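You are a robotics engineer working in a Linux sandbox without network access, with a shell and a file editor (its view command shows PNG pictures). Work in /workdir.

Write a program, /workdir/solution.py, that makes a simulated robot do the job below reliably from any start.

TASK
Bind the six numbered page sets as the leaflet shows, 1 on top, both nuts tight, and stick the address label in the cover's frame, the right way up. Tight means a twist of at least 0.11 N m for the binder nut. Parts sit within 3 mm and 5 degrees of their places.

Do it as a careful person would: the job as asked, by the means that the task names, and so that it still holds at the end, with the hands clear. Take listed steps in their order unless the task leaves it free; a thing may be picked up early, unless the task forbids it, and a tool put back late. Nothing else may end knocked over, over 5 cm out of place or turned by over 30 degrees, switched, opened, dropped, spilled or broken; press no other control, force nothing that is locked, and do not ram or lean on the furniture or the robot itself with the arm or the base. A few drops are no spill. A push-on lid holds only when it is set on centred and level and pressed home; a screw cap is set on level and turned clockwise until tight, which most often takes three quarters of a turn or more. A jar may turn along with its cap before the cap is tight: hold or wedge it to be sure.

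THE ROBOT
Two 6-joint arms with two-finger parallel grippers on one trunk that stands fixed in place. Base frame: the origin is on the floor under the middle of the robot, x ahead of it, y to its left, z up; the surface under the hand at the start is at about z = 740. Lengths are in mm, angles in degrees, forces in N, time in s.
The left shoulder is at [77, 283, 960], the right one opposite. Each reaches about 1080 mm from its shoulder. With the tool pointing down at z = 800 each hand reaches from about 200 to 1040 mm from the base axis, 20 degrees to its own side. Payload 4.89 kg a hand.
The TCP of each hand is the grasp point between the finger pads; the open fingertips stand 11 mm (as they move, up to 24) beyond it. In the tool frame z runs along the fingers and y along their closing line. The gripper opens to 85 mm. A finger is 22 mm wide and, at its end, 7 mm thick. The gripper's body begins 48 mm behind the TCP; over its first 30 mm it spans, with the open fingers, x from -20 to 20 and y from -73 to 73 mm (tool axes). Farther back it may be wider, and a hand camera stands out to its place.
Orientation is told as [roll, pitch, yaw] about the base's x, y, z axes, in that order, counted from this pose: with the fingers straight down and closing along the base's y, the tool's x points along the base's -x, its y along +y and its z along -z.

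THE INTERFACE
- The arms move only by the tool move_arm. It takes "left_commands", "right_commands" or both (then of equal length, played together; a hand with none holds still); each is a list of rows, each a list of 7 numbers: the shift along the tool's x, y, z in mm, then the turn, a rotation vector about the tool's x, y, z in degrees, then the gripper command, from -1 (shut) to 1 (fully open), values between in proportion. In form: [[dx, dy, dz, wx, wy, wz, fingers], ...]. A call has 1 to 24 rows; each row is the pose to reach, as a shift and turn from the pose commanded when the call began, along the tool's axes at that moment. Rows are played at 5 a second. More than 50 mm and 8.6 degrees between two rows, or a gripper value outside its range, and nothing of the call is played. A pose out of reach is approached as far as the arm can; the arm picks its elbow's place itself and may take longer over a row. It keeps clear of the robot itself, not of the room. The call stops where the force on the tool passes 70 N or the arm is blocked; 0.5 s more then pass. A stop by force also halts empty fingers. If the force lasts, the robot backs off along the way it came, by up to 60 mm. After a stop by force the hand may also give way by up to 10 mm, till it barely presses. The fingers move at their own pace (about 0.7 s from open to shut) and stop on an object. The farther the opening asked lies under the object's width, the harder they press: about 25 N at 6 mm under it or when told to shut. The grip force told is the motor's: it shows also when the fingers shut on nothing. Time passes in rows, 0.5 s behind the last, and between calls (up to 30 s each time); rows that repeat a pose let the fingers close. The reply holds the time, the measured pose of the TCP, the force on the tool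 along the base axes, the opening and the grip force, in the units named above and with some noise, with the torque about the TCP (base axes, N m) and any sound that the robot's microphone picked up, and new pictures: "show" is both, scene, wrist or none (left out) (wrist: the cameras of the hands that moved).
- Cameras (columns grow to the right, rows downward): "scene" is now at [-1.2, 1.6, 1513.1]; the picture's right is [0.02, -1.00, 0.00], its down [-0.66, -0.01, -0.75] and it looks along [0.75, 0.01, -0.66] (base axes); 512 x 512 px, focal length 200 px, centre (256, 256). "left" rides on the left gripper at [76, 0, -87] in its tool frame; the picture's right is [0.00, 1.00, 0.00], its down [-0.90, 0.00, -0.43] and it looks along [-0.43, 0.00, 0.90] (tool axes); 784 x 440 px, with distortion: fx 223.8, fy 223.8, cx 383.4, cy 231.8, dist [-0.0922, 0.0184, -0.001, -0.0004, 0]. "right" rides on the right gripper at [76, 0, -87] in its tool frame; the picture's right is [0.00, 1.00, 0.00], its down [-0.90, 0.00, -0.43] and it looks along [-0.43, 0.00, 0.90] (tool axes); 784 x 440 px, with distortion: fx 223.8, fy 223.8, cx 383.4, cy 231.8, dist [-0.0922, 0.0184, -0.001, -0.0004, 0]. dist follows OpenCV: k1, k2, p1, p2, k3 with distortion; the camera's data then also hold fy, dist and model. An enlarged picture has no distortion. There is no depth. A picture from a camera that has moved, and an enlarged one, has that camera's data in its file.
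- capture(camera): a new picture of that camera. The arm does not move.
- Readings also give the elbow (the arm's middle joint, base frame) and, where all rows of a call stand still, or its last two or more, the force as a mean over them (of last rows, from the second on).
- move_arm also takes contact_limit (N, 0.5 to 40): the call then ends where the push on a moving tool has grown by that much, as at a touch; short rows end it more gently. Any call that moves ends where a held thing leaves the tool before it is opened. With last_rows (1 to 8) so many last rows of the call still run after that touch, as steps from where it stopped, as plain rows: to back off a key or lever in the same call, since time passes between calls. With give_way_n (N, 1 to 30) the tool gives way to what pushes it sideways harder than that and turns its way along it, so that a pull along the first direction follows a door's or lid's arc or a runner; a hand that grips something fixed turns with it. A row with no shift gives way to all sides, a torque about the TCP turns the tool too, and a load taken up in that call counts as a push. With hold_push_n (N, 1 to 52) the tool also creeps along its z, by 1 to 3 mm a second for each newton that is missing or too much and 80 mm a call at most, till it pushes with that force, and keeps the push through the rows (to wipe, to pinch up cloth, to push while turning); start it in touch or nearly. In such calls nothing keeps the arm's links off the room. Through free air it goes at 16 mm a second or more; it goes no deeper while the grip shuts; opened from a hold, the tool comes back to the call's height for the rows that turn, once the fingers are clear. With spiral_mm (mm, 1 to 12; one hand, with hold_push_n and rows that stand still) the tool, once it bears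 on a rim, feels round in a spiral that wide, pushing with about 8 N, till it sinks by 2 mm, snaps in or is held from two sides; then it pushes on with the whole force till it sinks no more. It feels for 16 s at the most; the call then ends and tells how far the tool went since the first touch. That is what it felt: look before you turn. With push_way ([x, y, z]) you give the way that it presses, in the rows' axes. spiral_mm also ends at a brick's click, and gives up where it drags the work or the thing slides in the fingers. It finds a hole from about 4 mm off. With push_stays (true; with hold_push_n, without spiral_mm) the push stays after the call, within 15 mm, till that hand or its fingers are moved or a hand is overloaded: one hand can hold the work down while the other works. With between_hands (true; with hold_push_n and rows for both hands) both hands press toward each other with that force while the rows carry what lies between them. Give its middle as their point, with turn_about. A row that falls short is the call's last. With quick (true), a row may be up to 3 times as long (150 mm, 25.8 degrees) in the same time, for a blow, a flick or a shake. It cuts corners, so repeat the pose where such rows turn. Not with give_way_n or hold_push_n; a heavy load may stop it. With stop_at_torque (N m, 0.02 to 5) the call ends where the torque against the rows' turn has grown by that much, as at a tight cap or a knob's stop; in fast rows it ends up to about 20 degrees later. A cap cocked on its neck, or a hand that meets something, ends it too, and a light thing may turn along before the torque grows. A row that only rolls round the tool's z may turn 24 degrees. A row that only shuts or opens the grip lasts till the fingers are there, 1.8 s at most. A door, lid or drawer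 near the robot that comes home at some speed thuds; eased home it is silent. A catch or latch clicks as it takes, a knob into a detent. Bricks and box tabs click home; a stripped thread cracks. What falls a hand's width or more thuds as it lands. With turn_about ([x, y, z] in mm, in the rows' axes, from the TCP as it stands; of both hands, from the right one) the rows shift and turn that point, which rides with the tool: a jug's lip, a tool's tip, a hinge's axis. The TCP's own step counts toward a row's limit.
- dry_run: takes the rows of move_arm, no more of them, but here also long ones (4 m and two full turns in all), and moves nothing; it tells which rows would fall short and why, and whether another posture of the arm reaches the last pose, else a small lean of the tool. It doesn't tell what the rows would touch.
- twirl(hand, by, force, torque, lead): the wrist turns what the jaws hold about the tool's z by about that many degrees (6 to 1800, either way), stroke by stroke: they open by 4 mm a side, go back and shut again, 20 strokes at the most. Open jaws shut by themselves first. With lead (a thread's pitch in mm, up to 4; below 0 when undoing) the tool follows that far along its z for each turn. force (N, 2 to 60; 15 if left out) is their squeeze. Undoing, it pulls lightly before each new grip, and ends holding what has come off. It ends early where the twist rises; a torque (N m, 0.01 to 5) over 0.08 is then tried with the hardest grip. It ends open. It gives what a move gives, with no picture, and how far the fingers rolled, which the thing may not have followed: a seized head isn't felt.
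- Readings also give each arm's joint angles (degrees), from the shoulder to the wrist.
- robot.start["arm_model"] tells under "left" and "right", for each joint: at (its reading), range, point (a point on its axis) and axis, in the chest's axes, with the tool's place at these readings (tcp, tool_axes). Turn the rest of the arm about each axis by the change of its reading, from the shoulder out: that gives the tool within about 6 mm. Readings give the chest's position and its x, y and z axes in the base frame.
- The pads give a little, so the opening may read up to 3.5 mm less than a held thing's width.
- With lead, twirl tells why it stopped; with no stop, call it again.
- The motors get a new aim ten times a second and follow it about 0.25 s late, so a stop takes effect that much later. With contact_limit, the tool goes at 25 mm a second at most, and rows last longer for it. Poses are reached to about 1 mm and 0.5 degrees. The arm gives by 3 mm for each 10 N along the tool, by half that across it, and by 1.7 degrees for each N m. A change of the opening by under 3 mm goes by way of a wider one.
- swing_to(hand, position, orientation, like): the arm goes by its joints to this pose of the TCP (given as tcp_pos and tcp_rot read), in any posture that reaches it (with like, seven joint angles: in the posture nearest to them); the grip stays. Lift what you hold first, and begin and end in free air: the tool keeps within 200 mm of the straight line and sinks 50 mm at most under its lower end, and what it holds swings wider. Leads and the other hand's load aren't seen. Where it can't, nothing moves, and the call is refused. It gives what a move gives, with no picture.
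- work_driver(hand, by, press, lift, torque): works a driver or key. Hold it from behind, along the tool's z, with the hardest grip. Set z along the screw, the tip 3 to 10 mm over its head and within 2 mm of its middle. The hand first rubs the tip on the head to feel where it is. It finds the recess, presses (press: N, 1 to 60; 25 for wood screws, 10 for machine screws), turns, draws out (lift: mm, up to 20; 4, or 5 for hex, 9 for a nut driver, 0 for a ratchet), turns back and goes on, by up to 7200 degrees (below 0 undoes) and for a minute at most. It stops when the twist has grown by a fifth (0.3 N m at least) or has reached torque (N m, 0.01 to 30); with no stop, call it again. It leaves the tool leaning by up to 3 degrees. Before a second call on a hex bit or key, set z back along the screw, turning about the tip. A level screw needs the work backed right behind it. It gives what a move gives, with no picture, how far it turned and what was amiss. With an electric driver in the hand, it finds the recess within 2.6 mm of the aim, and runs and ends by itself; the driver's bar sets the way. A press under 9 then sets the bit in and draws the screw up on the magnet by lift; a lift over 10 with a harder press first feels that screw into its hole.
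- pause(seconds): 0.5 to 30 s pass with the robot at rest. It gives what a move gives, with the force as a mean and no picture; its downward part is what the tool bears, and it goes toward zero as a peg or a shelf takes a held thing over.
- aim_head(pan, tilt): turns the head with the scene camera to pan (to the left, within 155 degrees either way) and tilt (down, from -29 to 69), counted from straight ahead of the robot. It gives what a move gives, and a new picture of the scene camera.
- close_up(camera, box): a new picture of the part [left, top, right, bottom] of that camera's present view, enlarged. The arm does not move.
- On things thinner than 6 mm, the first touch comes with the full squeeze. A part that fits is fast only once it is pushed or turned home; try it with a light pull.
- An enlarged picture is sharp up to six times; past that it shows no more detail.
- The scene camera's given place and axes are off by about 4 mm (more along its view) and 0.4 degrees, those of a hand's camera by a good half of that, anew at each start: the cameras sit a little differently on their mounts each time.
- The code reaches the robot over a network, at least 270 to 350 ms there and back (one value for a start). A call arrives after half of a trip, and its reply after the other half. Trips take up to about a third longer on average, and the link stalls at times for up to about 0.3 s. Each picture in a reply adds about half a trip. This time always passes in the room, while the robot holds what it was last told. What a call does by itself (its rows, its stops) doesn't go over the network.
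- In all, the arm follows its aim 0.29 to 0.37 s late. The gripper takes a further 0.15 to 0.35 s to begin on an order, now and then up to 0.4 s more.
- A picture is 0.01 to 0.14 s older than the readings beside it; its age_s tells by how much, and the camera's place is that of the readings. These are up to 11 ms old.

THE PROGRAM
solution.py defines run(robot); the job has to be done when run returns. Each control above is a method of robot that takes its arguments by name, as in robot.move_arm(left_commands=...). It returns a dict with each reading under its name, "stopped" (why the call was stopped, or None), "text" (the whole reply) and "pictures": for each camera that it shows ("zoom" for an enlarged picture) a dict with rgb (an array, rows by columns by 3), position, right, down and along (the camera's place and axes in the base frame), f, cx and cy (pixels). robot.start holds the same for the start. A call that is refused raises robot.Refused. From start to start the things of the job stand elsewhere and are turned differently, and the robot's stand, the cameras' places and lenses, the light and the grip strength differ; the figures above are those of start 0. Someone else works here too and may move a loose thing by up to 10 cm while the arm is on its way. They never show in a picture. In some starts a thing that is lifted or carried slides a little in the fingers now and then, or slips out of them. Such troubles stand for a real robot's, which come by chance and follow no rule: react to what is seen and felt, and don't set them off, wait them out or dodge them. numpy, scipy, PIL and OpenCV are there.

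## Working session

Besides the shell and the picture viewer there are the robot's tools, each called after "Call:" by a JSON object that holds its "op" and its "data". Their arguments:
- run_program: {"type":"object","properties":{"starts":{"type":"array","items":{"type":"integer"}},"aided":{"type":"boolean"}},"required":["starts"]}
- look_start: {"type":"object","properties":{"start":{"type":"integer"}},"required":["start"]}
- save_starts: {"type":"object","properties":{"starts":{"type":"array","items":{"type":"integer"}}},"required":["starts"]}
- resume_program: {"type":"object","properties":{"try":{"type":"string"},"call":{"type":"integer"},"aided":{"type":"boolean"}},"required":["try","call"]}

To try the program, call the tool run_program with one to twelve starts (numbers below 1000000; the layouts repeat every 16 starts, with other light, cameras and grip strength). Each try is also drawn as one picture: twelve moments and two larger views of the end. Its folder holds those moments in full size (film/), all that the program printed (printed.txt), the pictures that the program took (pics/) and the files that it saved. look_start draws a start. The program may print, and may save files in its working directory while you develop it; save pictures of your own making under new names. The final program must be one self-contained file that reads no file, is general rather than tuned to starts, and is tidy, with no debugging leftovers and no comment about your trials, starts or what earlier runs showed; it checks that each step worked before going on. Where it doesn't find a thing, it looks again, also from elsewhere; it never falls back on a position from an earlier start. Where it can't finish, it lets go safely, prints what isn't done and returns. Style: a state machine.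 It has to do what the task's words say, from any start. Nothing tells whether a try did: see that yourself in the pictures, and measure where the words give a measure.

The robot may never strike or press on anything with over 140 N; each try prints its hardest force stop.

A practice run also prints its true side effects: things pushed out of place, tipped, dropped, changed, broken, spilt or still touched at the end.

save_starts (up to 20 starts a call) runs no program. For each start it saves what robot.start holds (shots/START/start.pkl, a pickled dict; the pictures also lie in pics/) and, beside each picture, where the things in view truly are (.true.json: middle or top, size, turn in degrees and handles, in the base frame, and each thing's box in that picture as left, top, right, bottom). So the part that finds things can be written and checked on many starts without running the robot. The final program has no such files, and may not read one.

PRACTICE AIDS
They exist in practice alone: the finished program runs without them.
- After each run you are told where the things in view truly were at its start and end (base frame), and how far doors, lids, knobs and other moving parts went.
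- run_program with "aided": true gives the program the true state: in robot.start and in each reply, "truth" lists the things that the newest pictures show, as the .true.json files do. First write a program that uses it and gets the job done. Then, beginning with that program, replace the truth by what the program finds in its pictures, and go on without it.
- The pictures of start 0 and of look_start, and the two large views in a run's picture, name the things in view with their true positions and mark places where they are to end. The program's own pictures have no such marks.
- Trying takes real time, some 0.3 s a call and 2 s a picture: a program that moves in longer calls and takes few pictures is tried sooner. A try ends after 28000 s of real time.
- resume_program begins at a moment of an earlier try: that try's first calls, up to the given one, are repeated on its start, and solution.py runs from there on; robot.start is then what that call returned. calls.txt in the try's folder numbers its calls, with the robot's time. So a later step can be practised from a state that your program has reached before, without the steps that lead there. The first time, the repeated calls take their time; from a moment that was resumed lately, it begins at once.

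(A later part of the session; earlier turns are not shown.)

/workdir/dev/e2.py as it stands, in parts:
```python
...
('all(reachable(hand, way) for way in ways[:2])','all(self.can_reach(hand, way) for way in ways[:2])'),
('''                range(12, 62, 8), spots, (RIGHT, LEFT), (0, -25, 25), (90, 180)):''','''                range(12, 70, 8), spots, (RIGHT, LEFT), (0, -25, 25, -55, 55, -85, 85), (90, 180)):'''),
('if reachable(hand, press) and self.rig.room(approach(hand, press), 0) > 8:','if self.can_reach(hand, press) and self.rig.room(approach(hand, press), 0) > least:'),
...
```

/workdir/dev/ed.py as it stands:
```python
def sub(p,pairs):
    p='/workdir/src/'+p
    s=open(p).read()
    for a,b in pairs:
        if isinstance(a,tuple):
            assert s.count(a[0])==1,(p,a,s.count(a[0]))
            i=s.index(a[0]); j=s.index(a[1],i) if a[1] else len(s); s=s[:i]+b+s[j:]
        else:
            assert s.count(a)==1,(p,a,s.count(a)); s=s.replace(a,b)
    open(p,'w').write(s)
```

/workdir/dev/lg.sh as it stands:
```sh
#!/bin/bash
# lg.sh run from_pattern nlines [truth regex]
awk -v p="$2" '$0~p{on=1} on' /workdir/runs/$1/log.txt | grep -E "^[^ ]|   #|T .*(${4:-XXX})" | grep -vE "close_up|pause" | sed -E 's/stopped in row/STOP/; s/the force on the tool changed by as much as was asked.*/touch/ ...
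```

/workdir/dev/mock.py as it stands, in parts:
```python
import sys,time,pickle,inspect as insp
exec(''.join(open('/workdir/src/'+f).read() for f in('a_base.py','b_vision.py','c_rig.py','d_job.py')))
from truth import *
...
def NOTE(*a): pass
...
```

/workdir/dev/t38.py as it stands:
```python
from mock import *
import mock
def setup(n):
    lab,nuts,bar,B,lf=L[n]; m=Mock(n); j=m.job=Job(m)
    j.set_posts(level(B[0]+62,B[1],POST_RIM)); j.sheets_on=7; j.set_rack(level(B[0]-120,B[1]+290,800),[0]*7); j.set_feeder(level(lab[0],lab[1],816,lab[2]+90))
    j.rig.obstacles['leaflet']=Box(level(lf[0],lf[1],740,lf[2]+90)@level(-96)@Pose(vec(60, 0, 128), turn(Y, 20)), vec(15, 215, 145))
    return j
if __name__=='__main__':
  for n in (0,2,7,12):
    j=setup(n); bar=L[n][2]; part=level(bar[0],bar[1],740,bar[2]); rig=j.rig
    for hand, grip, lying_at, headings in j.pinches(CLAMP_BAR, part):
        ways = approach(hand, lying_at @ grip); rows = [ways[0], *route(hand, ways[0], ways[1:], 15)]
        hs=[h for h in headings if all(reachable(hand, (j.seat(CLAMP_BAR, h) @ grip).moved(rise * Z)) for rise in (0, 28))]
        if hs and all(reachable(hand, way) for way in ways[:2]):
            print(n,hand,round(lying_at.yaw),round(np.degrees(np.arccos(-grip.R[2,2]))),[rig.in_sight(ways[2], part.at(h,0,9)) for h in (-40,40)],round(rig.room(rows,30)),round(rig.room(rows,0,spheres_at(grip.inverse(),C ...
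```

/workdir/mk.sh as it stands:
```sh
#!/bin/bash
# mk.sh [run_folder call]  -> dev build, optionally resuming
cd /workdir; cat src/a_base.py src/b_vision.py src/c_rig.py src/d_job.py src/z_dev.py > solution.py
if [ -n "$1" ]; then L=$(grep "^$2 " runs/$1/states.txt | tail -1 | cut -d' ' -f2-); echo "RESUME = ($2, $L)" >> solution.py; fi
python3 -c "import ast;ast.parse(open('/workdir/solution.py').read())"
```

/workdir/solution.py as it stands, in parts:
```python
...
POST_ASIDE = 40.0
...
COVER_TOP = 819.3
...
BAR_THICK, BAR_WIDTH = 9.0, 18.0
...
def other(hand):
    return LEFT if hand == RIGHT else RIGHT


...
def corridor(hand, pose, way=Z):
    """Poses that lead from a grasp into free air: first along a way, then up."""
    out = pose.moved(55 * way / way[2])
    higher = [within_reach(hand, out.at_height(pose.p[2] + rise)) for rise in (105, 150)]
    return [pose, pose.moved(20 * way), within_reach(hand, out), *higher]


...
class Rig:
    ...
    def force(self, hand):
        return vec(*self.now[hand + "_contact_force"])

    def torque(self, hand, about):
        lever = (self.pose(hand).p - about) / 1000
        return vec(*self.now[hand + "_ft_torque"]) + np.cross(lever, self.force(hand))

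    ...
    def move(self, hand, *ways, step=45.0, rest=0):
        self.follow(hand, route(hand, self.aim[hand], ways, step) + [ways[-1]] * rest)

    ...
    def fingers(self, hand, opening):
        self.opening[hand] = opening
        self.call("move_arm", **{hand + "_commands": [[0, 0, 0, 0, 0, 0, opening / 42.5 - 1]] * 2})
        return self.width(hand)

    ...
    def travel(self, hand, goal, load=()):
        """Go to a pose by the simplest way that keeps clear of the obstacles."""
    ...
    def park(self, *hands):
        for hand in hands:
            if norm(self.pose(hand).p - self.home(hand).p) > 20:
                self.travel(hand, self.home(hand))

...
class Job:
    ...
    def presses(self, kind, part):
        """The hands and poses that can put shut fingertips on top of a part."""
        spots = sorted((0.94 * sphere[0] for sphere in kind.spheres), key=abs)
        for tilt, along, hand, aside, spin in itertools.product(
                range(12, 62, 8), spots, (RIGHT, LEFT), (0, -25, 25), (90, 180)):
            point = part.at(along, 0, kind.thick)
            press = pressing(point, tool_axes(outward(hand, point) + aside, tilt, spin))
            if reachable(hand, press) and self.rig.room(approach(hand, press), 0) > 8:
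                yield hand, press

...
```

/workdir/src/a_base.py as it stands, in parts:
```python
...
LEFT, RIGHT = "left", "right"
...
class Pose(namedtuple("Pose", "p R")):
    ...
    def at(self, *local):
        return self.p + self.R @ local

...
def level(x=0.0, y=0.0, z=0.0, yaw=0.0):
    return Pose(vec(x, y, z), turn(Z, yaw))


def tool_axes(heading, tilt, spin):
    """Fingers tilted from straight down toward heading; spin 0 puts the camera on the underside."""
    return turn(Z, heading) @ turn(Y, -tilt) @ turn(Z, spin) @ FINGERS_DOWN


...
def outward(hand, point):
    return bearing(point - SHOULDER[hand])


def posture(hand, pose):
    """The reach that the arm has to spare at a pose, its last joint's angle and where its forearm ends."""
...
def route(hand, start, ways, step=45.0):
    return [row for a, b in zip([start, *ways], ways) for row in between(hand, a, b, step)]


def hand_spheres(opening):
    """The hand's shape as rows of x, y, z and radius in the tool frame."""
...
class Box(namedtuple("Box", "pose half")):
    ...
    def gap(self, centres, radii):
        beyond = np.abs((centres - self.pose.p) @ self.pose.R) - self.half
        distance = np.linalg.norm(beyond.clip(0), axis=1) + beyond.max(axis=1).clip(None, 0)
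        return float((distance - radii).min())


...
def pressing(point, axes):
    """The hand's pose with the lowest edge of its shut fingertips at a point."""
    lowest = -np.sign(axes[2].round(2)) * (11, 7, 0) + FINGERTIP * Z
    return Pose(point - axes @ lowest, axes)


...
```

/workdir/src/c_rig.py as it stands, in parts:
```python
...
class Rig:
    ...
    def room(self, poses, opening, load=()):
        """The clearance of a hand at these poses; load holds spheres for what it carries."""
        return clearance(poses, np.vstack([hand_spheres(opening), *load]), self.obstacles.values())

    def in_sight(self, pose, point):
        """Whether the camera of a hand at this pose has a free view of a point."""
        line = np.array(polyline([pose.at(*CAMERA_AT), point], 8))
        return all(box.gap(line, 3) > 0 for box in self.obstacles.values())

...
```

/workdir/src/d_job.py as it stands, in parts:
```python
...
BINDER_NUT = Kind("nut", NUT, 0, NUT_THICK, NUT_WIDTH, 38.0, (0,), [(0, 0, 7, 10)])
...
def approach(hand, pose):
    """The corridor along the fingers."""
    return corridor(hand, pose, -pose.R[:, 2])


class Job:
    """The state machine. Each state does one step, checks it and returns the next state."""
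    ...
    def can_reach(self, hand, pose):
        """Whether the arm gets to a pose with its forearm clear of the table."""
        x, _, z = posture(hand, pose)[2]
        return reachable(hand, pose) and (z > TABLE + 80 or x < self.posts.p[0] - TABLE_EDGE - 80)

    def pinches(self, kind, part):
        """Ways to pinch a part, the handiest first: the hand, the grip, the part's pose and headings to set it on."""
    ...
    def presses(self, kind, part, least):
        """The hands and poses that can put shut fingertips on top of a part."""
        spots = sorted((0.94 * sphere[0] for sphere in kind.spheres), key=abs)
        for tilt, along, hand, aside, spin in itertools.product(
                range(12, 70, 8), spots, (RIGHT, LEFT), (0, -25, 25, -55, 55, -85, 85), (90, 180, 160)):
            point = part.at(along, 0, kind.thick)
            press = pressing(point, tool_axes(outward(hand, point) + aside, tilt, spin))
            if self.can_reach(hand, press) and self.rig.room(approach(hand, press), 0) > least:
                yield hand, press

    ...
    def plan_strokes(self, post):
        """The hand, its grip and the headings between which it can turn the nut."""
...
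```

```bash
cd /workdir/dev; cat > t41.py <<'E'
from t38 import *
j=setup(5); part=level(745,-61,740); point=part.at(0,0,13)
for tilt in (52,60,68):
  for spin in (90,160,150,120,-120):
    for aside in (-25,0):
        pr=pressing(point,tool_axes(outward(RIGHT,point)+aside,tilt,spin))
        sph=hand_spheres(0); c=pr.p+sph[:,:3]@pr.R.T; b=j.rig.obstacles['stack']
        g=[b.gap(c[k:k+1],sph[k:k+1,3]) for k in range(len(c))]
        print(tilt,spin,aside,j.can_reach(RIGHT,pr),np.round(posture(RIGHT,pr)[1]),posture(RIGHT,pr)[2],round(j.rig.room(approach(RIGHT,pr),0)),round(min(g)),sph[np.argmin(g)])
j=setup(3); part=level(729,-81,740)
for hand, grip, lying_at, headings in j.pinches(BINDER_NUT, part):
    ways = approach(hand, lying_at @ grip); rows = [ways[0], *route(hand, ways[0], ways[1:], 15)]
    r=j.rig.room(rows,38)
    if r>4 and hand==RIGHT: print(round(np.degrees(np.arccos(-grip.R[2,2]))),np.sign(grip.R[2,0]),round(lying_at.yaw),round(r),j.can_reach(hand,ways[0]),j.rig.in_sight(ways[2],part.at(0,0,13)))
E
timeout 500 python3 t41.py
```

```text
52 90 -25 True -77.0 [ 534. -219.  845.] -14 -14 [  7. -25. -27.   7.]
52 90 0 True -98.0 [ 535. -301.  844.] -18 -18 [  7. -25. -27.   7.]
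52 160 -25 True -147.0 [ 537. -216.  850.] -10 -10 [  7. -25. -27.   7.]
52 160 0 True -168.0 [ 538. -297.  849.] -7 -7 [  7.  -9. -16.   7.]
52 150 -25 True -137.0 [ 537. -218.  850.] -13 -13 [  7. -25. -27.   7.]
52 150 0 True -158.0 [ 539. -299.  849.] -8 -8 [  7.  -9. -16.   7.]
52 120 -25 True -108.0 [ 535. -225.  849.] -14 -14 [  7. -25. -27.   7.]
52 120 0 True -129.0 [ 539. -305.  848.] -14 -14 [  7. -25. -27.   7.]
52 -120 -25 True 133.0 [ 537. -213.  849.] -14 -14 [  7.  25. -27.   7.]
52 -120 0 True 112.0 [ 537. -295.  848.] -20 -20 [ -7.  25. -27.   7.]
60 90 -25 False -79.0 [ 525. -215.  807.] -7 -7 [  7. -25. -27.   7.]
60 90 0 False -97.0 [ 526. -308.  806.] -13 -13 [  7. -25. -27.   7.]
60 160 -25 False -149.0 [ 528. -212.  812.] -4 -4 [  7.  -9. -16.   7.]
60 160 0 False -167.0 [ 528. -305.  811.] -4 -4 [  7.  -9. -16.   7.]
60 150 -25 False -139.0 [ 528. -215.  812.] -5 -5 [  7. -25. -27.   7.]
60 150 0 False -157.0 [ 529. -306.  811.] -5 -5 [  7.  -9. -16.   7.]
60 120 -25 False -109.0 [ 526. -221.  811.] -9 -9 [  7. -25. -27.   7.]
60 120 0 False -127.0 [ 529. -312.  810.] -11 -11 [  7. -25. -27.   7.]
60 -120 -25 False 131.0 [ 528. -209.  811.] -9 -9 [  7.  25. -27.   7.]
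60 -120 0 False 113.0 [ 527. -302.  810.] -14 -14 [ -7.  25. -27.   7.]
68 90 -25 False -81.0 [ 521. -211.  767.] 0 0 [  7. -25. -27.   7.]
68 90 0 False -96.0 [ 522. -313.  767.] -6 -6 [  7. -25. -27.   7.]
68 160 -25 False -151.0 [ 523. -208.  773.] 0 0 [  7.  -9. -16.   7.]
68 160 0 False -165.0 [ 523. -310.  772.] 0 0 [  7.  -9. -16.   7.]
68 150 -25 False -142.0 [ 523. -210.  773.] -2 -2 [  7.  -9. -16.   7.]
68 150 0 False -156.0 [ 524. -312.  772.] -2 -2 [  7.  -9. -16.   7.]
68 120 -25 False -112.0 [ 521. -217.  771.] -1 -1 [  7.  -9. -16.   7.]
68 120 0 False -126.0 [ 525. -318.  771.] -5 -5 [  7. -25. -27.   7.]
68 -120 -25 False 129.0 [ 523. -205.  772.] -1 -1 [  7.  25. -27.   7.]
68 -120 0 False 115.0 [ 522. -307.  771.] -8 -8 [ -7.  25. -27.   7.]
48 1.0 27 5 True True
48 1.0 12 6 False True
48 1.0 42 7 True True
48 1.0 -3 8 True True
48 1.0 57 6 True False
56 1.0 27 10 False True
56 1.0 12 11 False True
56 1.0 42 12 True True
56 1.0 -3 12 True True
56 1.0 57 11 True True
56 1.0 -18 5 True True
56 1.0 72 9 True True
```

```bash
cd /workdir/dev; python3 - <<'E'
from ed import sub
sub('d_job.py',[('-85, 85), (90, 180, 160)):','-85, 85), (90, 180)):'),('range(12, 70, 8), spots','range(12, 62, 8), spots')])
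E
cat > probe.py <<'E'

_peel = Job.peel_label
def peel_label(self):
    rig = self.rig
    if not hasattr(self, 'probed') and abs(self.posts.p[1] - 50) < 20:
        self.probed = True
        post = self.posts.at(0, -POST_ASIDE, 0)
        hand, grip, first, last = self.plan_strokes(post)
        pose = lambda a: level(*post[:2], COVER_TOP + BAR_THICK, (first + last) / 2 - a) @ grip
        rig.park(other(hand)); rig.opening[hand] = 38.0
        ways = corridor(hand, pose(0)); rig.travel(hand, ways[2]); rig.move(hand, ways[1]); rig.move(hand, ways[0], step=8, rest=3)
        rig.fingers(hand, 0)
        for a in (0, 1, 2, 3, 4, 6, 8, 10):
            rig.move(hand, pose(a), rest=5); NOTE('probe', a, rig.torque(hand, post)[2], rig.force(hand))
        rig.fingers(hand, 38.0); rig.move(hand, *corridor(hand, rig.aim[hand])[1:3])
    return _peel(self)
Job.peel_label = peel_label
E
timeout 200 python3 mock.py 3 10 | cut -c1-400; cd ..; ./mk.sh; cat dev/probe.py >> solution.py
```

```text
The binder is bound and labelled.
3 [0. 0. 0.] t 644 calls 242 looks 75 cpu 9 {('thread_sheet', 'wrist1'): 14, ('pick_sheet', 'rack'): 5, ('peel_label', 'feeder'): 5, ('lay_label', 'HANDS'): 16}
The binder is bound and labelled.
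10 [  12. -325.    0.] t 672 calls 249 looks 80 cpu 14 {('thread_sheet', 'wrist1'): 16, ('pick_sheet', 'rack'): 5, ('pick_bar', 'cradle'): 6, ('peel_label', 'feeder'): 5, ('lay_label', 'HANDS'): 14}
```

Call:
{"op": "run_program", "data": {"starts": [3,12,5,18,20,38,40,25,43,45,47,16], "aided": true}}

```text
start 3: the program ran to its end; ended at 944 s after 446 calls; force stops 0; side effects: none; picture: runs/037_start3/film.png
truly, at the start (base frame, mm): red page set middle [755.0, 290.0, 839.0], turned -90.0 degrees; orange page set middle [857.0, 290.0, 851.0], turned -90.0 degrees; yellow page set middle [687.0, 290.0, 831.0], turned -90.0 degrees; green page set middle [823.0, 290.0, 847.0], turned -90.0 degrees; blue page set middle [721.0, 290.0, 835.0], turned -90.0 degrees; purple page set middle [789.0, 290.0, 843.0], turned -90.0 degrees; front cover middle [891.0, 290.0, 846.0], turned -90.0 degrees; address label middle [869.0, -389.0, 815.0], turned -84.0 degrees; clamp bar middle [921.0, -261.0, 744.0], turned -22.0 degrees; binder nut middle [721.0, -178.0, 746.0], turned 172.0 degrees; binder nut middle [788.0, -243.0, 746.0], turned 129.0 degrees; post binder middle [810.0, 0.0, 818.0], turned -90.0 degrees
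truly, at the end (base frame, mm): red page set middle [802.0, 0.0, 816.0], turned -91.0 degrees; orange page set middle [802.0, 0.0, 814.0], turned -91.0 degrees; yellow page set middle [802.0, 0.0, 811.0], turned -91.0 degrees; green page set middle [802.0, 1.0, 809.0], turned -91.0 degrees; blue page set middle [802.0, 1.0, 807.0], turned -91.0 degrees; purple page set middle [801.0, -1.0, 804.0], turned -91.0 degrees; front cover middle [811.0, 0.0, 818.0], turned -91.0 degrees; address label middle [795.0, 1.0, 819.0], turned -91.0 degrees; clamp bar middle [872.0, -1.0, 824.0], turned 89.0 degrees; binder nut middle [871.0, -41.0, 835.0], turned 129.0 degrees; binder nut middle [872.0, 39.0, 834.0], turned 62.0 degrees
The binder is bound and labelled.

start 12: the program ran to its end; ended at 1248 s after 556 calls; force stops 0; side effects: none; picture: runs/037_start12/film.png
truly, at the start (base frame, mm): red page set middle [755.0, 340.0, 839.0], turned -90.0 degrees; orange page set middle [857.0, 340.0, 851.0], turned -90.0 degrees; yellow page set middle [687.0, 340.0, 831.0], turned -90.0 degrees; green page set middle [823.0, 340.0, 847.0], turned -90.0 degrees; blue page set middle [721.0, 340.0, 835.0], turned -90.0 degrees; purple page set middle [789.0, 340.0, 843.0], turned -90.0 degrees; front cover middle [891.0, 340.0, 846.0], turned -90.0 degrees; address label middle [876.0, -253.0, 815.0], turned -89.0 degrees; clamp bar middle [752.0, -115.0, 744.0], turned 1.0 degrees; binder nut middle [832.0, -223.0, 746.0], turned 29.0 degrees; binder nut middle [715.0, -287.0, 746.0], turned 124.0 degrees; post binder middle [810.0, 50.0, 818.0], turned -90.0 degrees
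truly, at the end (base frame, mm): red page set middle [802.0, 50.0, 816.0], turned -90.0 degrees; orange page set middle [802.0, 50.0, 814.0], turned -90.0 degrees; yellow page set middle [803.0, 50.0, 811.0], turned -90.0 degrees; green page set middle [802.0, 50.0, 809.0], turned -90.0 degrees; blue page set middle [803.0, 49.0, 807.0], turned -90.0 degrees; purple page set middle [803.0, 49.0, 804.0], turned -90.0 degrees; front cover middle [812.0, 50.0, 818.0], turned -90.0 degrees; address label middle [794.0, 49.0, 819.0], turned -96.0 degrees; clamp bar middle [873.0, 49.0, 824.0], turned 90.0 degrees; binder nut middle [874.0, 89.0, 835.0], turned -33.0 degrees; binder nut middle [874.0, 9.0, 835.0], turned 79.0 degrees
pick_nut: stopped in row 7 (right hand): the held thing left the tool; the commanded pose is now the measured one
The part has slipped out of the fingers.
inspect: the label does not lie in the middle of the frame
inspect: the label does not lie in the middle of the frame
inspect: the label does not lie in the middle of the frame
inspect: the label does not lie in the middle of the frame
Not done: label

start 5: the program ran to its end; ended at 999 s after 464 calls; force stops 0; side effects: none; picture: runs/037_start5/film.png
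truly, at the start (base frame, mm): red page set middle [755.0, 290.0, 839.0], turned -90.0 degrees; orange page set middle [857.0, 290.0, 851.0], turned -90.0 degrees; yellow page set middle [687.0, 290.0, 831.0], turned -90.0 degrees; green page set middle [823.0, 290.0, 847.0], turned -90.0 degrees; blue page set middle [721.0, 290.0, 835.0], turned -90.0 degrees; purple page set middle [789.0, 290.0, 843.0], turned -90.0 degrees; front cover middle [891.0, 290.0, 846.0], turned -90.0 degrees; address label middle [889.0, -350.0, 815.0], turned -112.0 degrees; clamp bar middle [840.0, -222.0, 744.0], turned -5.0 degrees; binder nut middle [714.0, -103.0, 746.0], turned -109.0 degrees; binder nut middle [653.0, -236.0, 746.0], turned 125.0 degrees; post binder middle [810.0, 0.0, 818.0], turned -90.0 degrees
truly, at the end (base frame, mm): red page set middle [801.0, 0.0, 816.0], turned -91.0 degrees; orange page set middle [800.0, 1.0, 814.0], turned -91.0 degrees; yellow page set middle [801.0, 1.0, 811.0], turned -91.0 degrees; green page set middle [801.0, 1.0, 809.0], turned -91.0 degrees; blue page set middle [801.0, 1.0, 807.0], turned -91.0 degrees; purple page set middle [801.0, 0.0, 804.0], turned -91.0 degrees; front cover middle [809.0, 0.0, 818.0], turned -91.0 degrees; address label middle [793.0, 0.0, 819.0], turned -91.0 degrees; clamp bar middle [871.0, -2.0, 824.0], turned 89.0 degrees; binder nut middle [871.0, -41.0, 835.0], turned -169.0 degrees; binder nut middle [872.0, 39.0, 834.0], turned 62.0 degrees
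pick_sheet: stopped in row 8 (left hand): the held thing left the tool; the commanded pose is now the measured one
The part has slipped out of the fingers.
The binder is bound and labelled.

start 18: the program ran to its end; ended at 1037 s after 493 calls; force stops 0; side effects: none; picture: runs/037_start18/film.png
truly, at the start (base frame, mm): red page set middle [755.0, 340.0, 839.0], turned -90.0 degrees; orange page set middle [857.0, 340.0, 851.0], turned -90.0 degrees; yellow page set middle [687.0, 340.0, 831.0], turned -90.0 degrees; green page set middle [823.0, 340.0, 847.0], turned -90.0 degrees; blue page set middle [721.0, 340.0, 835.0], turned -90.0 degrees; purple page set middle [789.0, 340.0, 843.0], turned -90.0 degrees; front cover middle [891.0, 340.0, 846.0], turned -90.0 degrees; address label middle [855.0, -332.0, 815.0], turned -94.0 degrees; clamp bar middle [688.0, 8.0, 744.0], turned -98.0 degrees; binder nut middle [933.0, -111.0, 746.0], turned -97.0 degrees; binder nut middle [792.0, -148.0, 746.0], turned 69.0 degrees; post binder middle [810.0, 50.0, 818.0], turned -90.0 degrees
truly, at the end (base frame, mm): red page set middle [801.0, 51.0, 816.0], turned -91.0 degrees; orange page set middle [801.0, 51.0, 814.0], turned -91.0 degrees; yellow page set middle [801.0, 50.0, 811.0], turned -91.0 degrees; green page set middle [801.0, 50.0, 809.0], turned -91.0 degrees; blue page set middle [800.0, 51.0, 807.0], turned -91.0 degrees; purple page set middle [801.0, 50.0, 804.0], turned -91.0 degrees; front cover middle [810.0, 50.0, 818.0], turned -91.0 degrees; address label middle [794.0, 50.0, 819.0], turned -91.0 degrees; clamp bar middle [872.0, 50.0, 824.0], turned -91.0 degrees; binder nut middle [872.0, 89.0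, 834.0], turned 166.0 degrees; binder nut middle [871.0, 9.0, 834.0], turned 7.0 degrees
set_nut: the nut does not meet the cover
The binder is bound and labelled.

start 20: the program ran to its end; ended at 935 s after 448 calls; force stops 0; side effects: none; picture: runs/037_start20/film.png
truly, at the start (base frame, mm): red page set middle [755.0, 290.0, 839.0], turned -90.0 degrees; orange page set middle [857.0, 290.0, 851.0], turned -90.0 degrees; yellow page set middle [687.0, 290.0, 831.0], turned -90.0 degrees; green page set middle [823.0, 290.0, 847.0], turned -90.0 degrees; blue page set middle [721.0, 290.0, 835.0], turned -90.0 degrees; purple page set middle [789.0, 290.0, 843.0], turned -90.0 degrees; front cover middle [891.0, 290.0, 846.0], turned -90.0 degrees; address label middle [872.0, -302.0, 815.0], turned -59.0 degrees; clamp bar middle [772.0, -367.0, 744.0], turned -105.0 degrees; binder nut middle [679.0, -270.0, 746.0], turned 58.0 degrees; binder nut middle [678.0, -109.0, 746.0], turned 84.0 degrees; post binder middle [810.0, 0.0, 818.0], turned -90.0 degrees
truly, at the end (base frame, mm): red page set middle [802.0, -1.0, 816.0], turned -91.0 degrees; orange page set middle [801.0, -1.0, 814.0], turned -91.0 degrees; yellow page set middle [802.0, 0.0, 811.0], turned -91.0 degrees; green page set middle [802.0, 0.0, 809.0], turned -91.0 degrees; blue page set middle [801.0, -3.0, 807.0], turned -90.0 degrees; purple page set middle [801.0, 0.0, 804.0], turned -91.0 degrees; front cover middle [810.0, -1.0, 818.0], turned -91.0 degrees; address label middle [794.0, -1.0, 819.0], turned -90.0 degrees; clamp bar middle [872.0, -2.0, 824.0], turned -91.0 degrees; binder nut middle [873.0, 38.0, 834.0], turned 5.0 degrees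; binder nut middle [872.0, -42.0, 834.0], turned 23.0 degrees
The binder is bound and labelled.

start 38: the program ran to its end; ended at 1022 s after 482 calls; force stops 0; side effects: none; picture: runs/037_start38/film.png
truly, at the start (base frame, mm): red page set middle [755.0, 340.0, 839.0], turned -90.0 degrees; orange page set middle [857.0, 340.0, 851.0], turned -90.0 degrees; yellow page set middle [687.0, 340.0, 831.0], turned -90.0 degrees; green page set middle [823.0, 340.0, 847.0], turned -90.0 degrees; blue page set middle [721.0, 340.0, 835.0], turned -90.0 degrees; purple page set middle [789.0, 340.0, 843.0], turned -90.0 degrees; front cover middle [891.0, 340.0, 846.0], turned -90.0 degrees; address label middle [810.0, -345.0, 815.0], turned -94.0 degrees; clamp bar middle [864.0, -174.0, 744.0], turned 7.0 degrees; binder nut middle [826.0, -108.0, 746.0], turned -107.0 degrees; binder nut middle [849.0, -242.0, 746.0], turned -44.0 degrees; post binder middle [810.0, 50.0, 818.0], turned -90.0 degrees; label feeder middle [858.0, -349.0, 777.0], turned -94.0 degrees
truly, at the end (base frame, mm): red page set middle [801.0, 50.0, 816.0], turned -91.0 degrees; orange page set middle [800.0, 50.0, 814.0], turned -91.0 degrees; yellow page set middle [801.0, 49.0, 811.0], turned -91.0 degrees; green page set middle [801.0, 49.0, 809.0], turned -91.0 degrees; blue page set middle [800.0, 51.0, 807.0], turned -91.0 degrees; purple page set middle [802.0, 49.0, 804.0], turned -91.0 degrees; front cover middle [810.0, 49.0, 818.0], turned -91.0 degrees; address label middle [794.0, 49.0, 819.0], turned -92.0 degrees; clamp bar middle [872.0, 49.0, 824.0], turned -91.0 degrees; binder nut middle [873.0, 89.0, 835.0], turned 159.0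 degrees; binder nut middle [871.0, 9.0, 835.0], turned -13.0 degrees
The binder is bound and labelled.

start 40: the program ran to its end; ended at 1101 s after 504 calls; force stops 0; side effects: none; picture: runs/037_start40/film.png
truly, at the start (base frame, mm): red page set middle [755.0, 340.0, 839.0], turned -90.0 degrees; orange page set middle [857.0, 340.0, 851.0], turned -90.0 degrees; yellow page set middle [687.0, 340.0, 831.0], turned -90.0 degrees; green page set middle [823.0, 340.0, 847.0], turned -90.0 degrees; blue page set middle [721.0, 340.0, 835.0], turned -90.0 degrees; purple page set middle [789.0, 340.0, 843.0], turned -90.0 degrees; front cover middle [891.0, 340.0, 846.0], turned -90.0 degrees; address label middle [851.0, -256.0, 815.0], turned -104.0 degrees; clamp bar middle [682.0, -250.0, 744.0], turned -51.0 degrees; binder nut middle [889.0, -137.0, 746.0], turned -102.0 degrees; binder nut middle [722.0, -109.0, 746.0], turned 57.0 degrees; post binder middle [810.0, 50.0, 818.0], turned -90.0 degrees
truly, at the end (base frame, mm): red page set middle [801.0, 50.0, 816.0], turned -91.0 degrees; orange page set middle [800.0, 51.0, 814.0], turned -91.0 degrees; yellow page set middle [801.0, 50.0, 811.0], turned -91.0 degrees; green page set middle [801.0, 50.0, 809.0], turned -91.0 degrees; blue page set middle [801.0, 50.0, 807.0], turned -91.0 degrees; purple page set middle [801.0, 50.0, 804.0], turned -91.0 degrees; front cover middle [810.0, 50.0, 818.0], turned -91.0 degrees; address label middle [794.0, 51.0, 819.0], turned -92.0 degrees; clamp bar middle [872.0, 49.0, 824.0], turned 89.0 degrees; binder nut middle [872.0, 89.0, 834.0], turned 124.0 degrees; binder nut middle [871.0, 9.0, 834.0], turned -13.0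 degrees
pick_bar: the clamp bar is not between the fingers
The binder is bound and labelled.

start 25: the program ran to its end; ended at 724 s after 353 calls; force stops 0; side effects: none; picture: runs/037_start25/film.png
truly, at the start (base frame, mm): red page set middle [755.0, 290.0, 839.0], turned -90.0 degrees; orange page set middle [857.0, 290.0, 851.0], turned -90.0 degrees; yellow page set middle [687.0, 290.0, 831.0], turned -90.0 degrees; green page set middle [823.0, 290.0, 847.0], turned -90.0 degrees; blue page set middle [721.0, 290.0, 835.0], turned -90.0 degrees; purple page set middle [789.0, 290.0, 843.0], turned -90.0 degrees; front cover middle [891.0, 290.0, 846.0], turned -90.0 degrees; address label middle [874.0, -375.0, 815.0], turned -105.0 degrees; clamp bar middle [712.0, -232.0, 744.0], turned 72.0 degrees; binder nut middle [816.0, -231.0, 746.0], turned -80.0 degrees; binder nut middle [752.0, -391.0, 746.0], turned -8.0 degrees; post binder middle [810.0, 0.0, 818.0], turned -90.0 degrees
truly, at the end (base frame, mm): red page set middle [784.0, -1.0, 816.0], turned -89.0 degrees; orange page set middle [785.0, 0.0, 814.0], turned -89.0 degrees; yellow page set middle [785.0, 0.0, 811.0], turned -89.0 degrees; green page set middle [785.0, -1.0, 809.0], turned -89.0 degrees; blue page set middle [784.0, -1.0, 807.0], turned -89.0 degrees; purple page set middle [785.0, 0.0, 804.0], turned -89.0 degrees; front cover middle [793.0, 0.0, 818.0], turned -89.0 degrees; address label middle [874.0, -375.0, 815.0], turned -105.0 degrees; clamp bar middle [882.0, 0.0, 808.0], turned 90.0 degrees; binder nut middle [816.0, -231.0, 746.0], turned -80.0 degrees; binder nut middle [752.0, -391.0, 746.0], turned -8.0 degrees
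pick_sheet: stopped in row 8 (left hand): the held thing left the tool; the commanded pose is now the measured one
The part has slipped out of the fingers.
set_bar: the right arm fell short
set_bar: the bar does not lie on the cover
pick_bar: the clamp bar is not to be found
pick_bar: the clamp bar is not to be found
Not done: clamp bar, nut, nut, label

start 43: the program ran to its end; ended at 1008 s after 475 calls; force stops 0; side effects: none; picture: runs/037_start43/film.png
truly, at the start (base frame, mm): red page set middle [805.0, 240.0, 839.0], turned -90.0 degrees; orange page set middle [907.0, 240.0, 851.0], turned -90.0 degrees; yellow page set middle [737.0, 240.0, 831.0], turned -90.0 degrees; green page set middle [873.0, 240.0, 847.0], turned -90.0 degrees; blue page set middle [771.0, 240.0, 835.0], turned -90.0 degrees; purple page set middle [839.0, 240.0, 843.0], turned -90.0 degrees; front cover middle [941.0, 240.0, 846.0], turned -90.0 degrees; address label middle [751.0, -423.0, 815.0], turned -68.0 degrees; clamp bar middle [940.0, -258.0, 744.0], turned -20.0 degrees; binder nut middle [722.0, -148.0, 746.0], turned -34.0 degrees; binder nut middle [788.0, -271.0, 746.0], turned 89.0 degrees
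truly, at the end (base frame, mm): red page set middle [851.0, -49.0, 816.0], turned -90.0 degrees; orange page set middle [852.0, -50.0, 814.0], turned -90.0 degrees; yellow page set middle [852.0, -50.0, 811.0], turned -91.0 degrees; green page set middle [852.0, -50.0, 809.0], turned -91.0 degrees; blue page set middle [852.0, -50.0, 807.0], turned -91.0 degrees; purple page set middle [852.0, -49.0, 804.0], turned -91.0 degrees; front cover middle [860.0, -51.0, 818.0], turned -90.0 degrees; address label middle [845.0, -50.0, 819.0], turned -90.0 degrees; clamp bar middle [923.0, -51.0, 824.0], turned 90.0 degrees; binder nut middle [922.0, -90.0, 835.0], turned -91.0 degrees; binder nut middle [923.0, -10.0, 834.0], turned 49.0 degrees
The binder is bound and labelled.

start 45: the program ran to its end; ended at 903 s after 431 calls; force stops 0; side effects: none; picture: runs/037_start45/film.png
truly, at the start (base frame, mm): red page set middle [755.0, 290.0, 839.0], turned -90.0 degrees; orange page set middle [857.0, 290.0, 851.0], turned -90.0 degrees; yellow page set middle [687.0, 290.0, 831.0], turned -90.0 degrees; green page set middle [823.0, 290.0, 847.0], turned -90.0 degrees; blue page set middle [721.0, 290.0, 835.0], turned -90.0 degrees; purple page set middle [789.0, 290.0, 843.0], turned -90.0 degrees; front cover middle [891.0, 290.0, 846.0], turned -90.0 degrees; address label middle [786.0, -387.0, 815.0], turned -98.0 degrees; clamp bar middle [656.0, -106.0, 744.0], turned -123.0 degrees; binder nut middle [846.0, -174.0, 746.0], turned -74.0 degrees; binder nut middle [851.0, -261.0, 746.0], turned -40.0 degrees
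truly, at the end (base frame, mm): red page set middle [801.0, 0.0, 816.0], turned -91.0 degrees; orange page set middle [801.0, 1.0, 814.0], turned -91.0 degrees; yellow page set middle [801.0, 1.0, 811.0], turned -91.0 degrees; green page set middle [801.0, 1.0, 809.0], turned -91.0 degrees; blue page set middle [801.0, 1.0, 807.0], turned -91.0 degrees; purple page set middle [801.0, 1.0, 804.0], turned -91.0 degrees; front cover middle [810.0, 0.0, 818.0], turned -91.0 degrees; address label middle [794.0, 2.0, 819.0], turned -91.0 degrees; clamp bar middle [871.0, -1.0, 824.0], turned -91.0 degrees; binder nut middle [871.0, -41.0, 834.0], turned -172.0 degrees; binder nut middle [872.0, 39.0, 834.0], turned -58.0 degrees
The binder is bound and labelled.

start 47: the program ran to its end; ended at 950 s after 443 calls; force stops 0; side effects: none; picture: runs/037_start47/film.png
truly, at the start (base frame, mm): red page set middle [755.0, 190.0, 839.0], turned -90.0 degrees; orange page set middle [857.0, 190.0, 851.0], turned -90.0 degrees; yellow page set middle [687.0, 190.0, 831.0], turned -90.0 degrees; green page set middle [823.0, 190.0, 847.0], turned -90.0 degrees; blue page set middle [721.0, 190.0, 835.0], turned -90.0 degrees; purple page set middle [789.0, 190.0, 843.0], turned -90.0 degrees; front cover middle [891.0, 190.0, 846.0], turned -90.0 degrees; address label middle [846.0, -418.0, 815.0], turned -75.0 degrees; clamp bar middle [707.0, -574.0, 744.0], turned -107.0 degrees; binder nut middle [771.0, -440.0, 746.0], turned -177.0 degrees; binder nut middle [771.0, -379.0, 746.0], turned 120.0 degrees; post binder middle [810.0, -100.0, 818.0], turned -90.0 degrees; label feeder middle [894.0, -405.0, 777.0], turned -75.0 degrees
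truly, at the end (base frame, mm): red page set middle [802.0, -100.0, 816.0], turned -90.0 degrees; orange page set middle [802.0, -100.0, 814.0], turned -90.0 degrees; yellow page set middle [803.0, -100.0, 811.0], turned -90.0 degrees; green page set middle [803.0, -100.0, 809.0], turned -90.0 degrees; blue page set middle [803.0, -100.0, 807.0], turned -90.0 degrees; purple page set middle [803.0, -100.0, 804.0], turned -90.0 degrees; front cover middle [811.0, -100.0, 818.0], turned -90.0 degrees; address label middle [795.0, -101.0, 819.0], turned -92.0 degrees; clamp bar middle [873.0, -100.0, 824.0], turned -90.0 degrees; binder nut middle [873.0, -60.0, 835.0], turned 143.0 degrees; binder nut middle [873.0, -140.0, 835.0], turned 74.0 degrees
The binder is bound and labelled.

start 16: the program ran to its end; ended at 1014 s after 465 calls; force stops 0; side effects: none; picture: runs/037_start16/film.png
truly, at the start (base frame, mm): red page set middle [755.0, 290.0, 839.0], turned -90.0 degrees; orange page set middle [857.0, 290.0, 851.0], turned -90.0 degrees; yellow page set middle [687.0, 290.0, 831.0], turned -90.0 degrees; green page set middle [823.0, 290.0, 847.0], turned -90.0 degrees; blue page set middle [721.0, 290.0, 835.0], turned -90.0 degrees; purple page set middle [789.0, 290.0, 843.0], turned -90.0 degrees; front cover middle [891.0, 290.0, 846.0], turned -90.0 degrees; address label middle [882.0, -410.0, 815.0], turned -88.0 degrees; clamp bar middle [695.0, -38.0, 744.0], turned -96.0 degrees; binder nut middle [956.0, -254.0, 746.0], turned -116.0 degrees; binder nut middle [714.0, -234.0, 746.0], turned 123.0 degrees; post binder middle [810.0, 0.0, 818.0], turned -90.0 degrees
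truly, at the end (base frame, mm): red page set middle [801.0, 0.0, 816.0], turned -91.0 degrees; orange page set middle [802.0, 0.0, 814.0], turned -91.0 degrees; yellow page set middle [802.0, 0.0, 811.0], turned -91.0 degrees; green page set middle [802.0, 0.0, 809.0], turned -91.0 degrees; blue page set middle [802.0, 0.0, 807.0], turned -91.0 degrees; purple page set middle [802.0, 0.0, 804.0], turned -91.0 degrees; front cover middle [811.0, 0.0, 818.0], turned -91.0 degrees; address label middle [795.0, 0.0, 819.0], turned -93.0 degrees; clamp bar middle [872.0, -1.0, 824.0], turned -91.0 degrees; binder nut middle [872.0, -41.0, 834.0], turned -160.0 degrees; binder nut middle [873.0, 39.0, 834.0], turned 63.0 degrees
pick_nut: the nut is not between the fingers
The binder is bound and labelled.
```

```bash
cd /workdir; W=210 dev/lg.sh 037_start25 '== pick_bar' 62 'clamp|binder'
```

```text
== pick_bar after call 168
169 325.0 l 14 [558.3 420.5 1219.2] [-0.1 -0.2 0.2] F [0.0 0.6 0.1] T [-0.02 0.0 0.0] w 10.0 
170 329.2 r 16 [560.1 -422.4 1220.4] [0.1 0.0 0.2] F [-0.1 -0.3 -0.9] T [0.01 0.01 0.02] w 85.3 
   # candidate 0.869 [ 874.31 -375.74  816.  ] -15.0
   # candidate 1.981 [ 713.66 -231.73  746.3 ] 72.0
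179 339.6 r 17 [663.4 -247.2 855.1] [14.1 23.0 -130.9] F [0.0 0.2 0.2] T [-0.01 0.01 0.01] w 85.3 
   # clamp bar 1.967 [ 712.27 -232.33  747.  ] [ 712.29 -231.86  748.18] 71.762
182 344.1 r 4 [706.5 -246.9 916.5] [0.1 14.9 -108.1] F [0.8 -0.8 -0.1] T [0.0 0.01 0.02] w 29.7 
183 345.7 r 3 [709.3 -247.0 822.4] [0.1 14.9 -108.1] F [0.2 -0.7 0.7] T [0.01 0.02 0.0] w 29.7 
   # clamp bar 1.886 [ 712.98 -233.14  747.  ] [ 711.95 -231.79  748.25] 71.756
186 349.0 r 1 [707.3 -238.8 785.0] [0.1 14.9 -108.1] F [0.0 0.8 0.2] T [-0.04 0.0 0.04] w 29.7 
187 350.8 r 4 [711.1 -235.6 768.5] [-0.1 15.4 -108.6] F [-0.1 0.1 -0.8] T [-0.02 0.0 -0.03] w 29.7 
188 352.5 r 2 [711.1 -235.7 768.4] [0.0 15.4 -108.6] F [-0.4 -0.1 0.6] T [0.01 0.0 0.01] w 17.9 
      T clamp bar (712.0 -232.0 745.0) 72.0 0 [740.0 749.0]
189 354.8 r 7 [707.1 -248.2 917.2] [-0.1 15.4 -108.6] F [1.1 0.6 0.1] T [0.03 -0.02 0.0] w 17.9 
      T clamp bar (708.0 -245.0 893.0) 72.0 0 [889.0 898.0]
== set_bar after call 189
190 357.2 r 7 [810.5 -2.5 929.2] [-0.1 14.8 -90.4] F [0.1 0.2 0.3] T [0.02 0.01 -0.02] w 17.9 
      T clamp bar (811.0 1.0 905.0) 90.0 1 [900.0 910.0]
191 358.5 r 2 [812.0 -2.4 873.0] [0.0 14.8 -90.4] F [-0.4 -0.8 -0.2] T [-0.03 -0.02 0.03] w 17.9 
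      T clamp bar (812.0 1.0 849.0) 90.0 1 [844.0 854.0]
   # bar in hand [-0.27  1.37 -0.4 ] 0.196
194 361.8 r 2 [871.5 -2.1 873.1] [0.0 15.2 -90.4] F [-0.3 1.0 -0.3] T [-0.02 -0.02 -0.01] w 17.9 
      T clamp bar (871.0 2.0 849.0) 90.0 0 [844.0 854.0]
195 362.9 r 1 [871.3 -3.2 868.0] [0.0 15.2 -90.4] F [1.0 -0.2 -0.6] T [0.01 -0.01 -0.01] w 17.9 
      T clamp bar (871.0 0.0 844.0) 90.0 0 [840.0 849.0]
196 364.0 r 1 [871.5 -4.5 868.2] [0.0 15.2 -90.4] F [-0.1 0.7 0.2] T [0.0 -0.01 -0.01] w 17.9 
      T clamp bar (871.0 -1.0 844.0) 90.0 0 [840.0 849.0]
197 365.1 r 1 [871.3 -5.1 867.9] [0.0 15.2 -90.4] F [0.5 -0.2 -0.4] T [0.02 -0.02 0.0] w 17.9 
      T clamp bar (871.0 -2.0 844.0) 90.0 0 [840.0 849.0]
198 366.2 r 1 [870.1 -5.1 869.2] [0.0 15.2 -90.4] F [-0.3 0.7 -0.6] T [-0.01 0.01 0.03] w 17.9 
      T clamp bar (870.0 -2.0 845.0) 90.0 0 [841.0 850.0]
   # settled [ 0.94  0.92 -0.59]
199 368.0 r 12 [871.1 -5.1 863.7] [0.0 15.2 -90.5] F [0.2 1.1 0.4] T [-0.01 -0.02 -0.03] w 17.9 STOP 4 (right hand): touch
      T clamp bar (871.0 -1.0 840.0) 90.0 0 [835.0 844.0]
   # sunk 0.907 [ 0.07 -0.92 15.79]
200 386.9 r 3 [871.1 -1.6 847.3] [0.0 14.9 -88.5] F [-4.6 -2.0 6.2] T [-0.02 0.1 -0.08] w 17.9 
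      T clamp bar (871.0 2.0 824.0) 92.0 0 [819.0 828.0]
      T post binder (808.0 -1.0 818.0) -88.0 0 [800.0 836.0]
!! SETBACK set_bar the right arm fell short
== recover after call 200
== set_bar after call 201
202 390.5 r 3 [812.3 -3.5 924.1] [-0.2 15.0 -90.1] F [-0.1 -0.1 0.1] T [0.0 -0.04 -0.04] w 17.9 
      T clamp bar (812.0 0.0 900.0) 90.0 0 [896.0 905.0]
      T post binder (793.0 0.0 818.0) -89.0 0 [800.0 836.0]
203 391.8 r 2 [811.9 -4.8 874.6] [-0.1 15.1 -90.6] F [-1.4 0.0 -0.6] T [0.02 0.01 -0.04] w 17.9 
      T clamp bar (812.0 -1.0 851.0) 90.0 0 [846.0 856.0]
      T clamp bar (811.0 -1.0 851.0) 90.0 0 [846.0 856.0]
   # bar in hand [-0.13 -0.01 -0.23] -0.116
206 395.0 r 2 [871.1 -5.5 874.9] [-0.2 15.0 -90.6] F [0.1 0.1 -0.3] T [0.0 0.01 0.01] w 17.9 
      T clamp bar (871.0 -2.0 851.0) 90.0 0 [847.0 856.0]
207 396.4 r 2 [870.2 -4.5 869.3] [-0.2 15.0 -90.6] F [-0.4 -0.8 -0.1] T [0.0 0.05 -0.01] w 17.9 
      T clamp bar (870.0 -1.0 846.0) 90.0 0 [841.0 850.0]
208 397.5 r 1 [871.3 -4.6 869.4] [-0.2 15.0 -90.6] F [0.1 -0.3 -0.1] T [0.0 -0.02 0.03] w 17.9 
      T clamp bar (871.0 -1.0 846.0) 90.0 0 [841.0 850.0]
   # settled [-0.2   0.47 -0.76]
209 400.9 r 12 [870.7 -3.3 847.1] [-0.1 15.0 -90.6] F [0.5 -0.4 1.5] T [-0.06 0.01 -0.02] w 17.9 
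      T clamp bar (871.0 0.0 824.0) 89.0 0 [819.0 828.0]
   # sunk 17.542 [-0.35  0.83 -0.84]
   # sunk 17.542 [-0.35  0.83 -0.84]
210 402.4 r 2 [870.8 -3.2 846.3] [-0.1 14.9 -90.6] F [0.5 -0.3 -0.4] T [-0.01 0.01 -0.01] w 29.9 
      T clamp bar (882.0 0.0 808.0) 90.0 158 [800.0 815.0]
```

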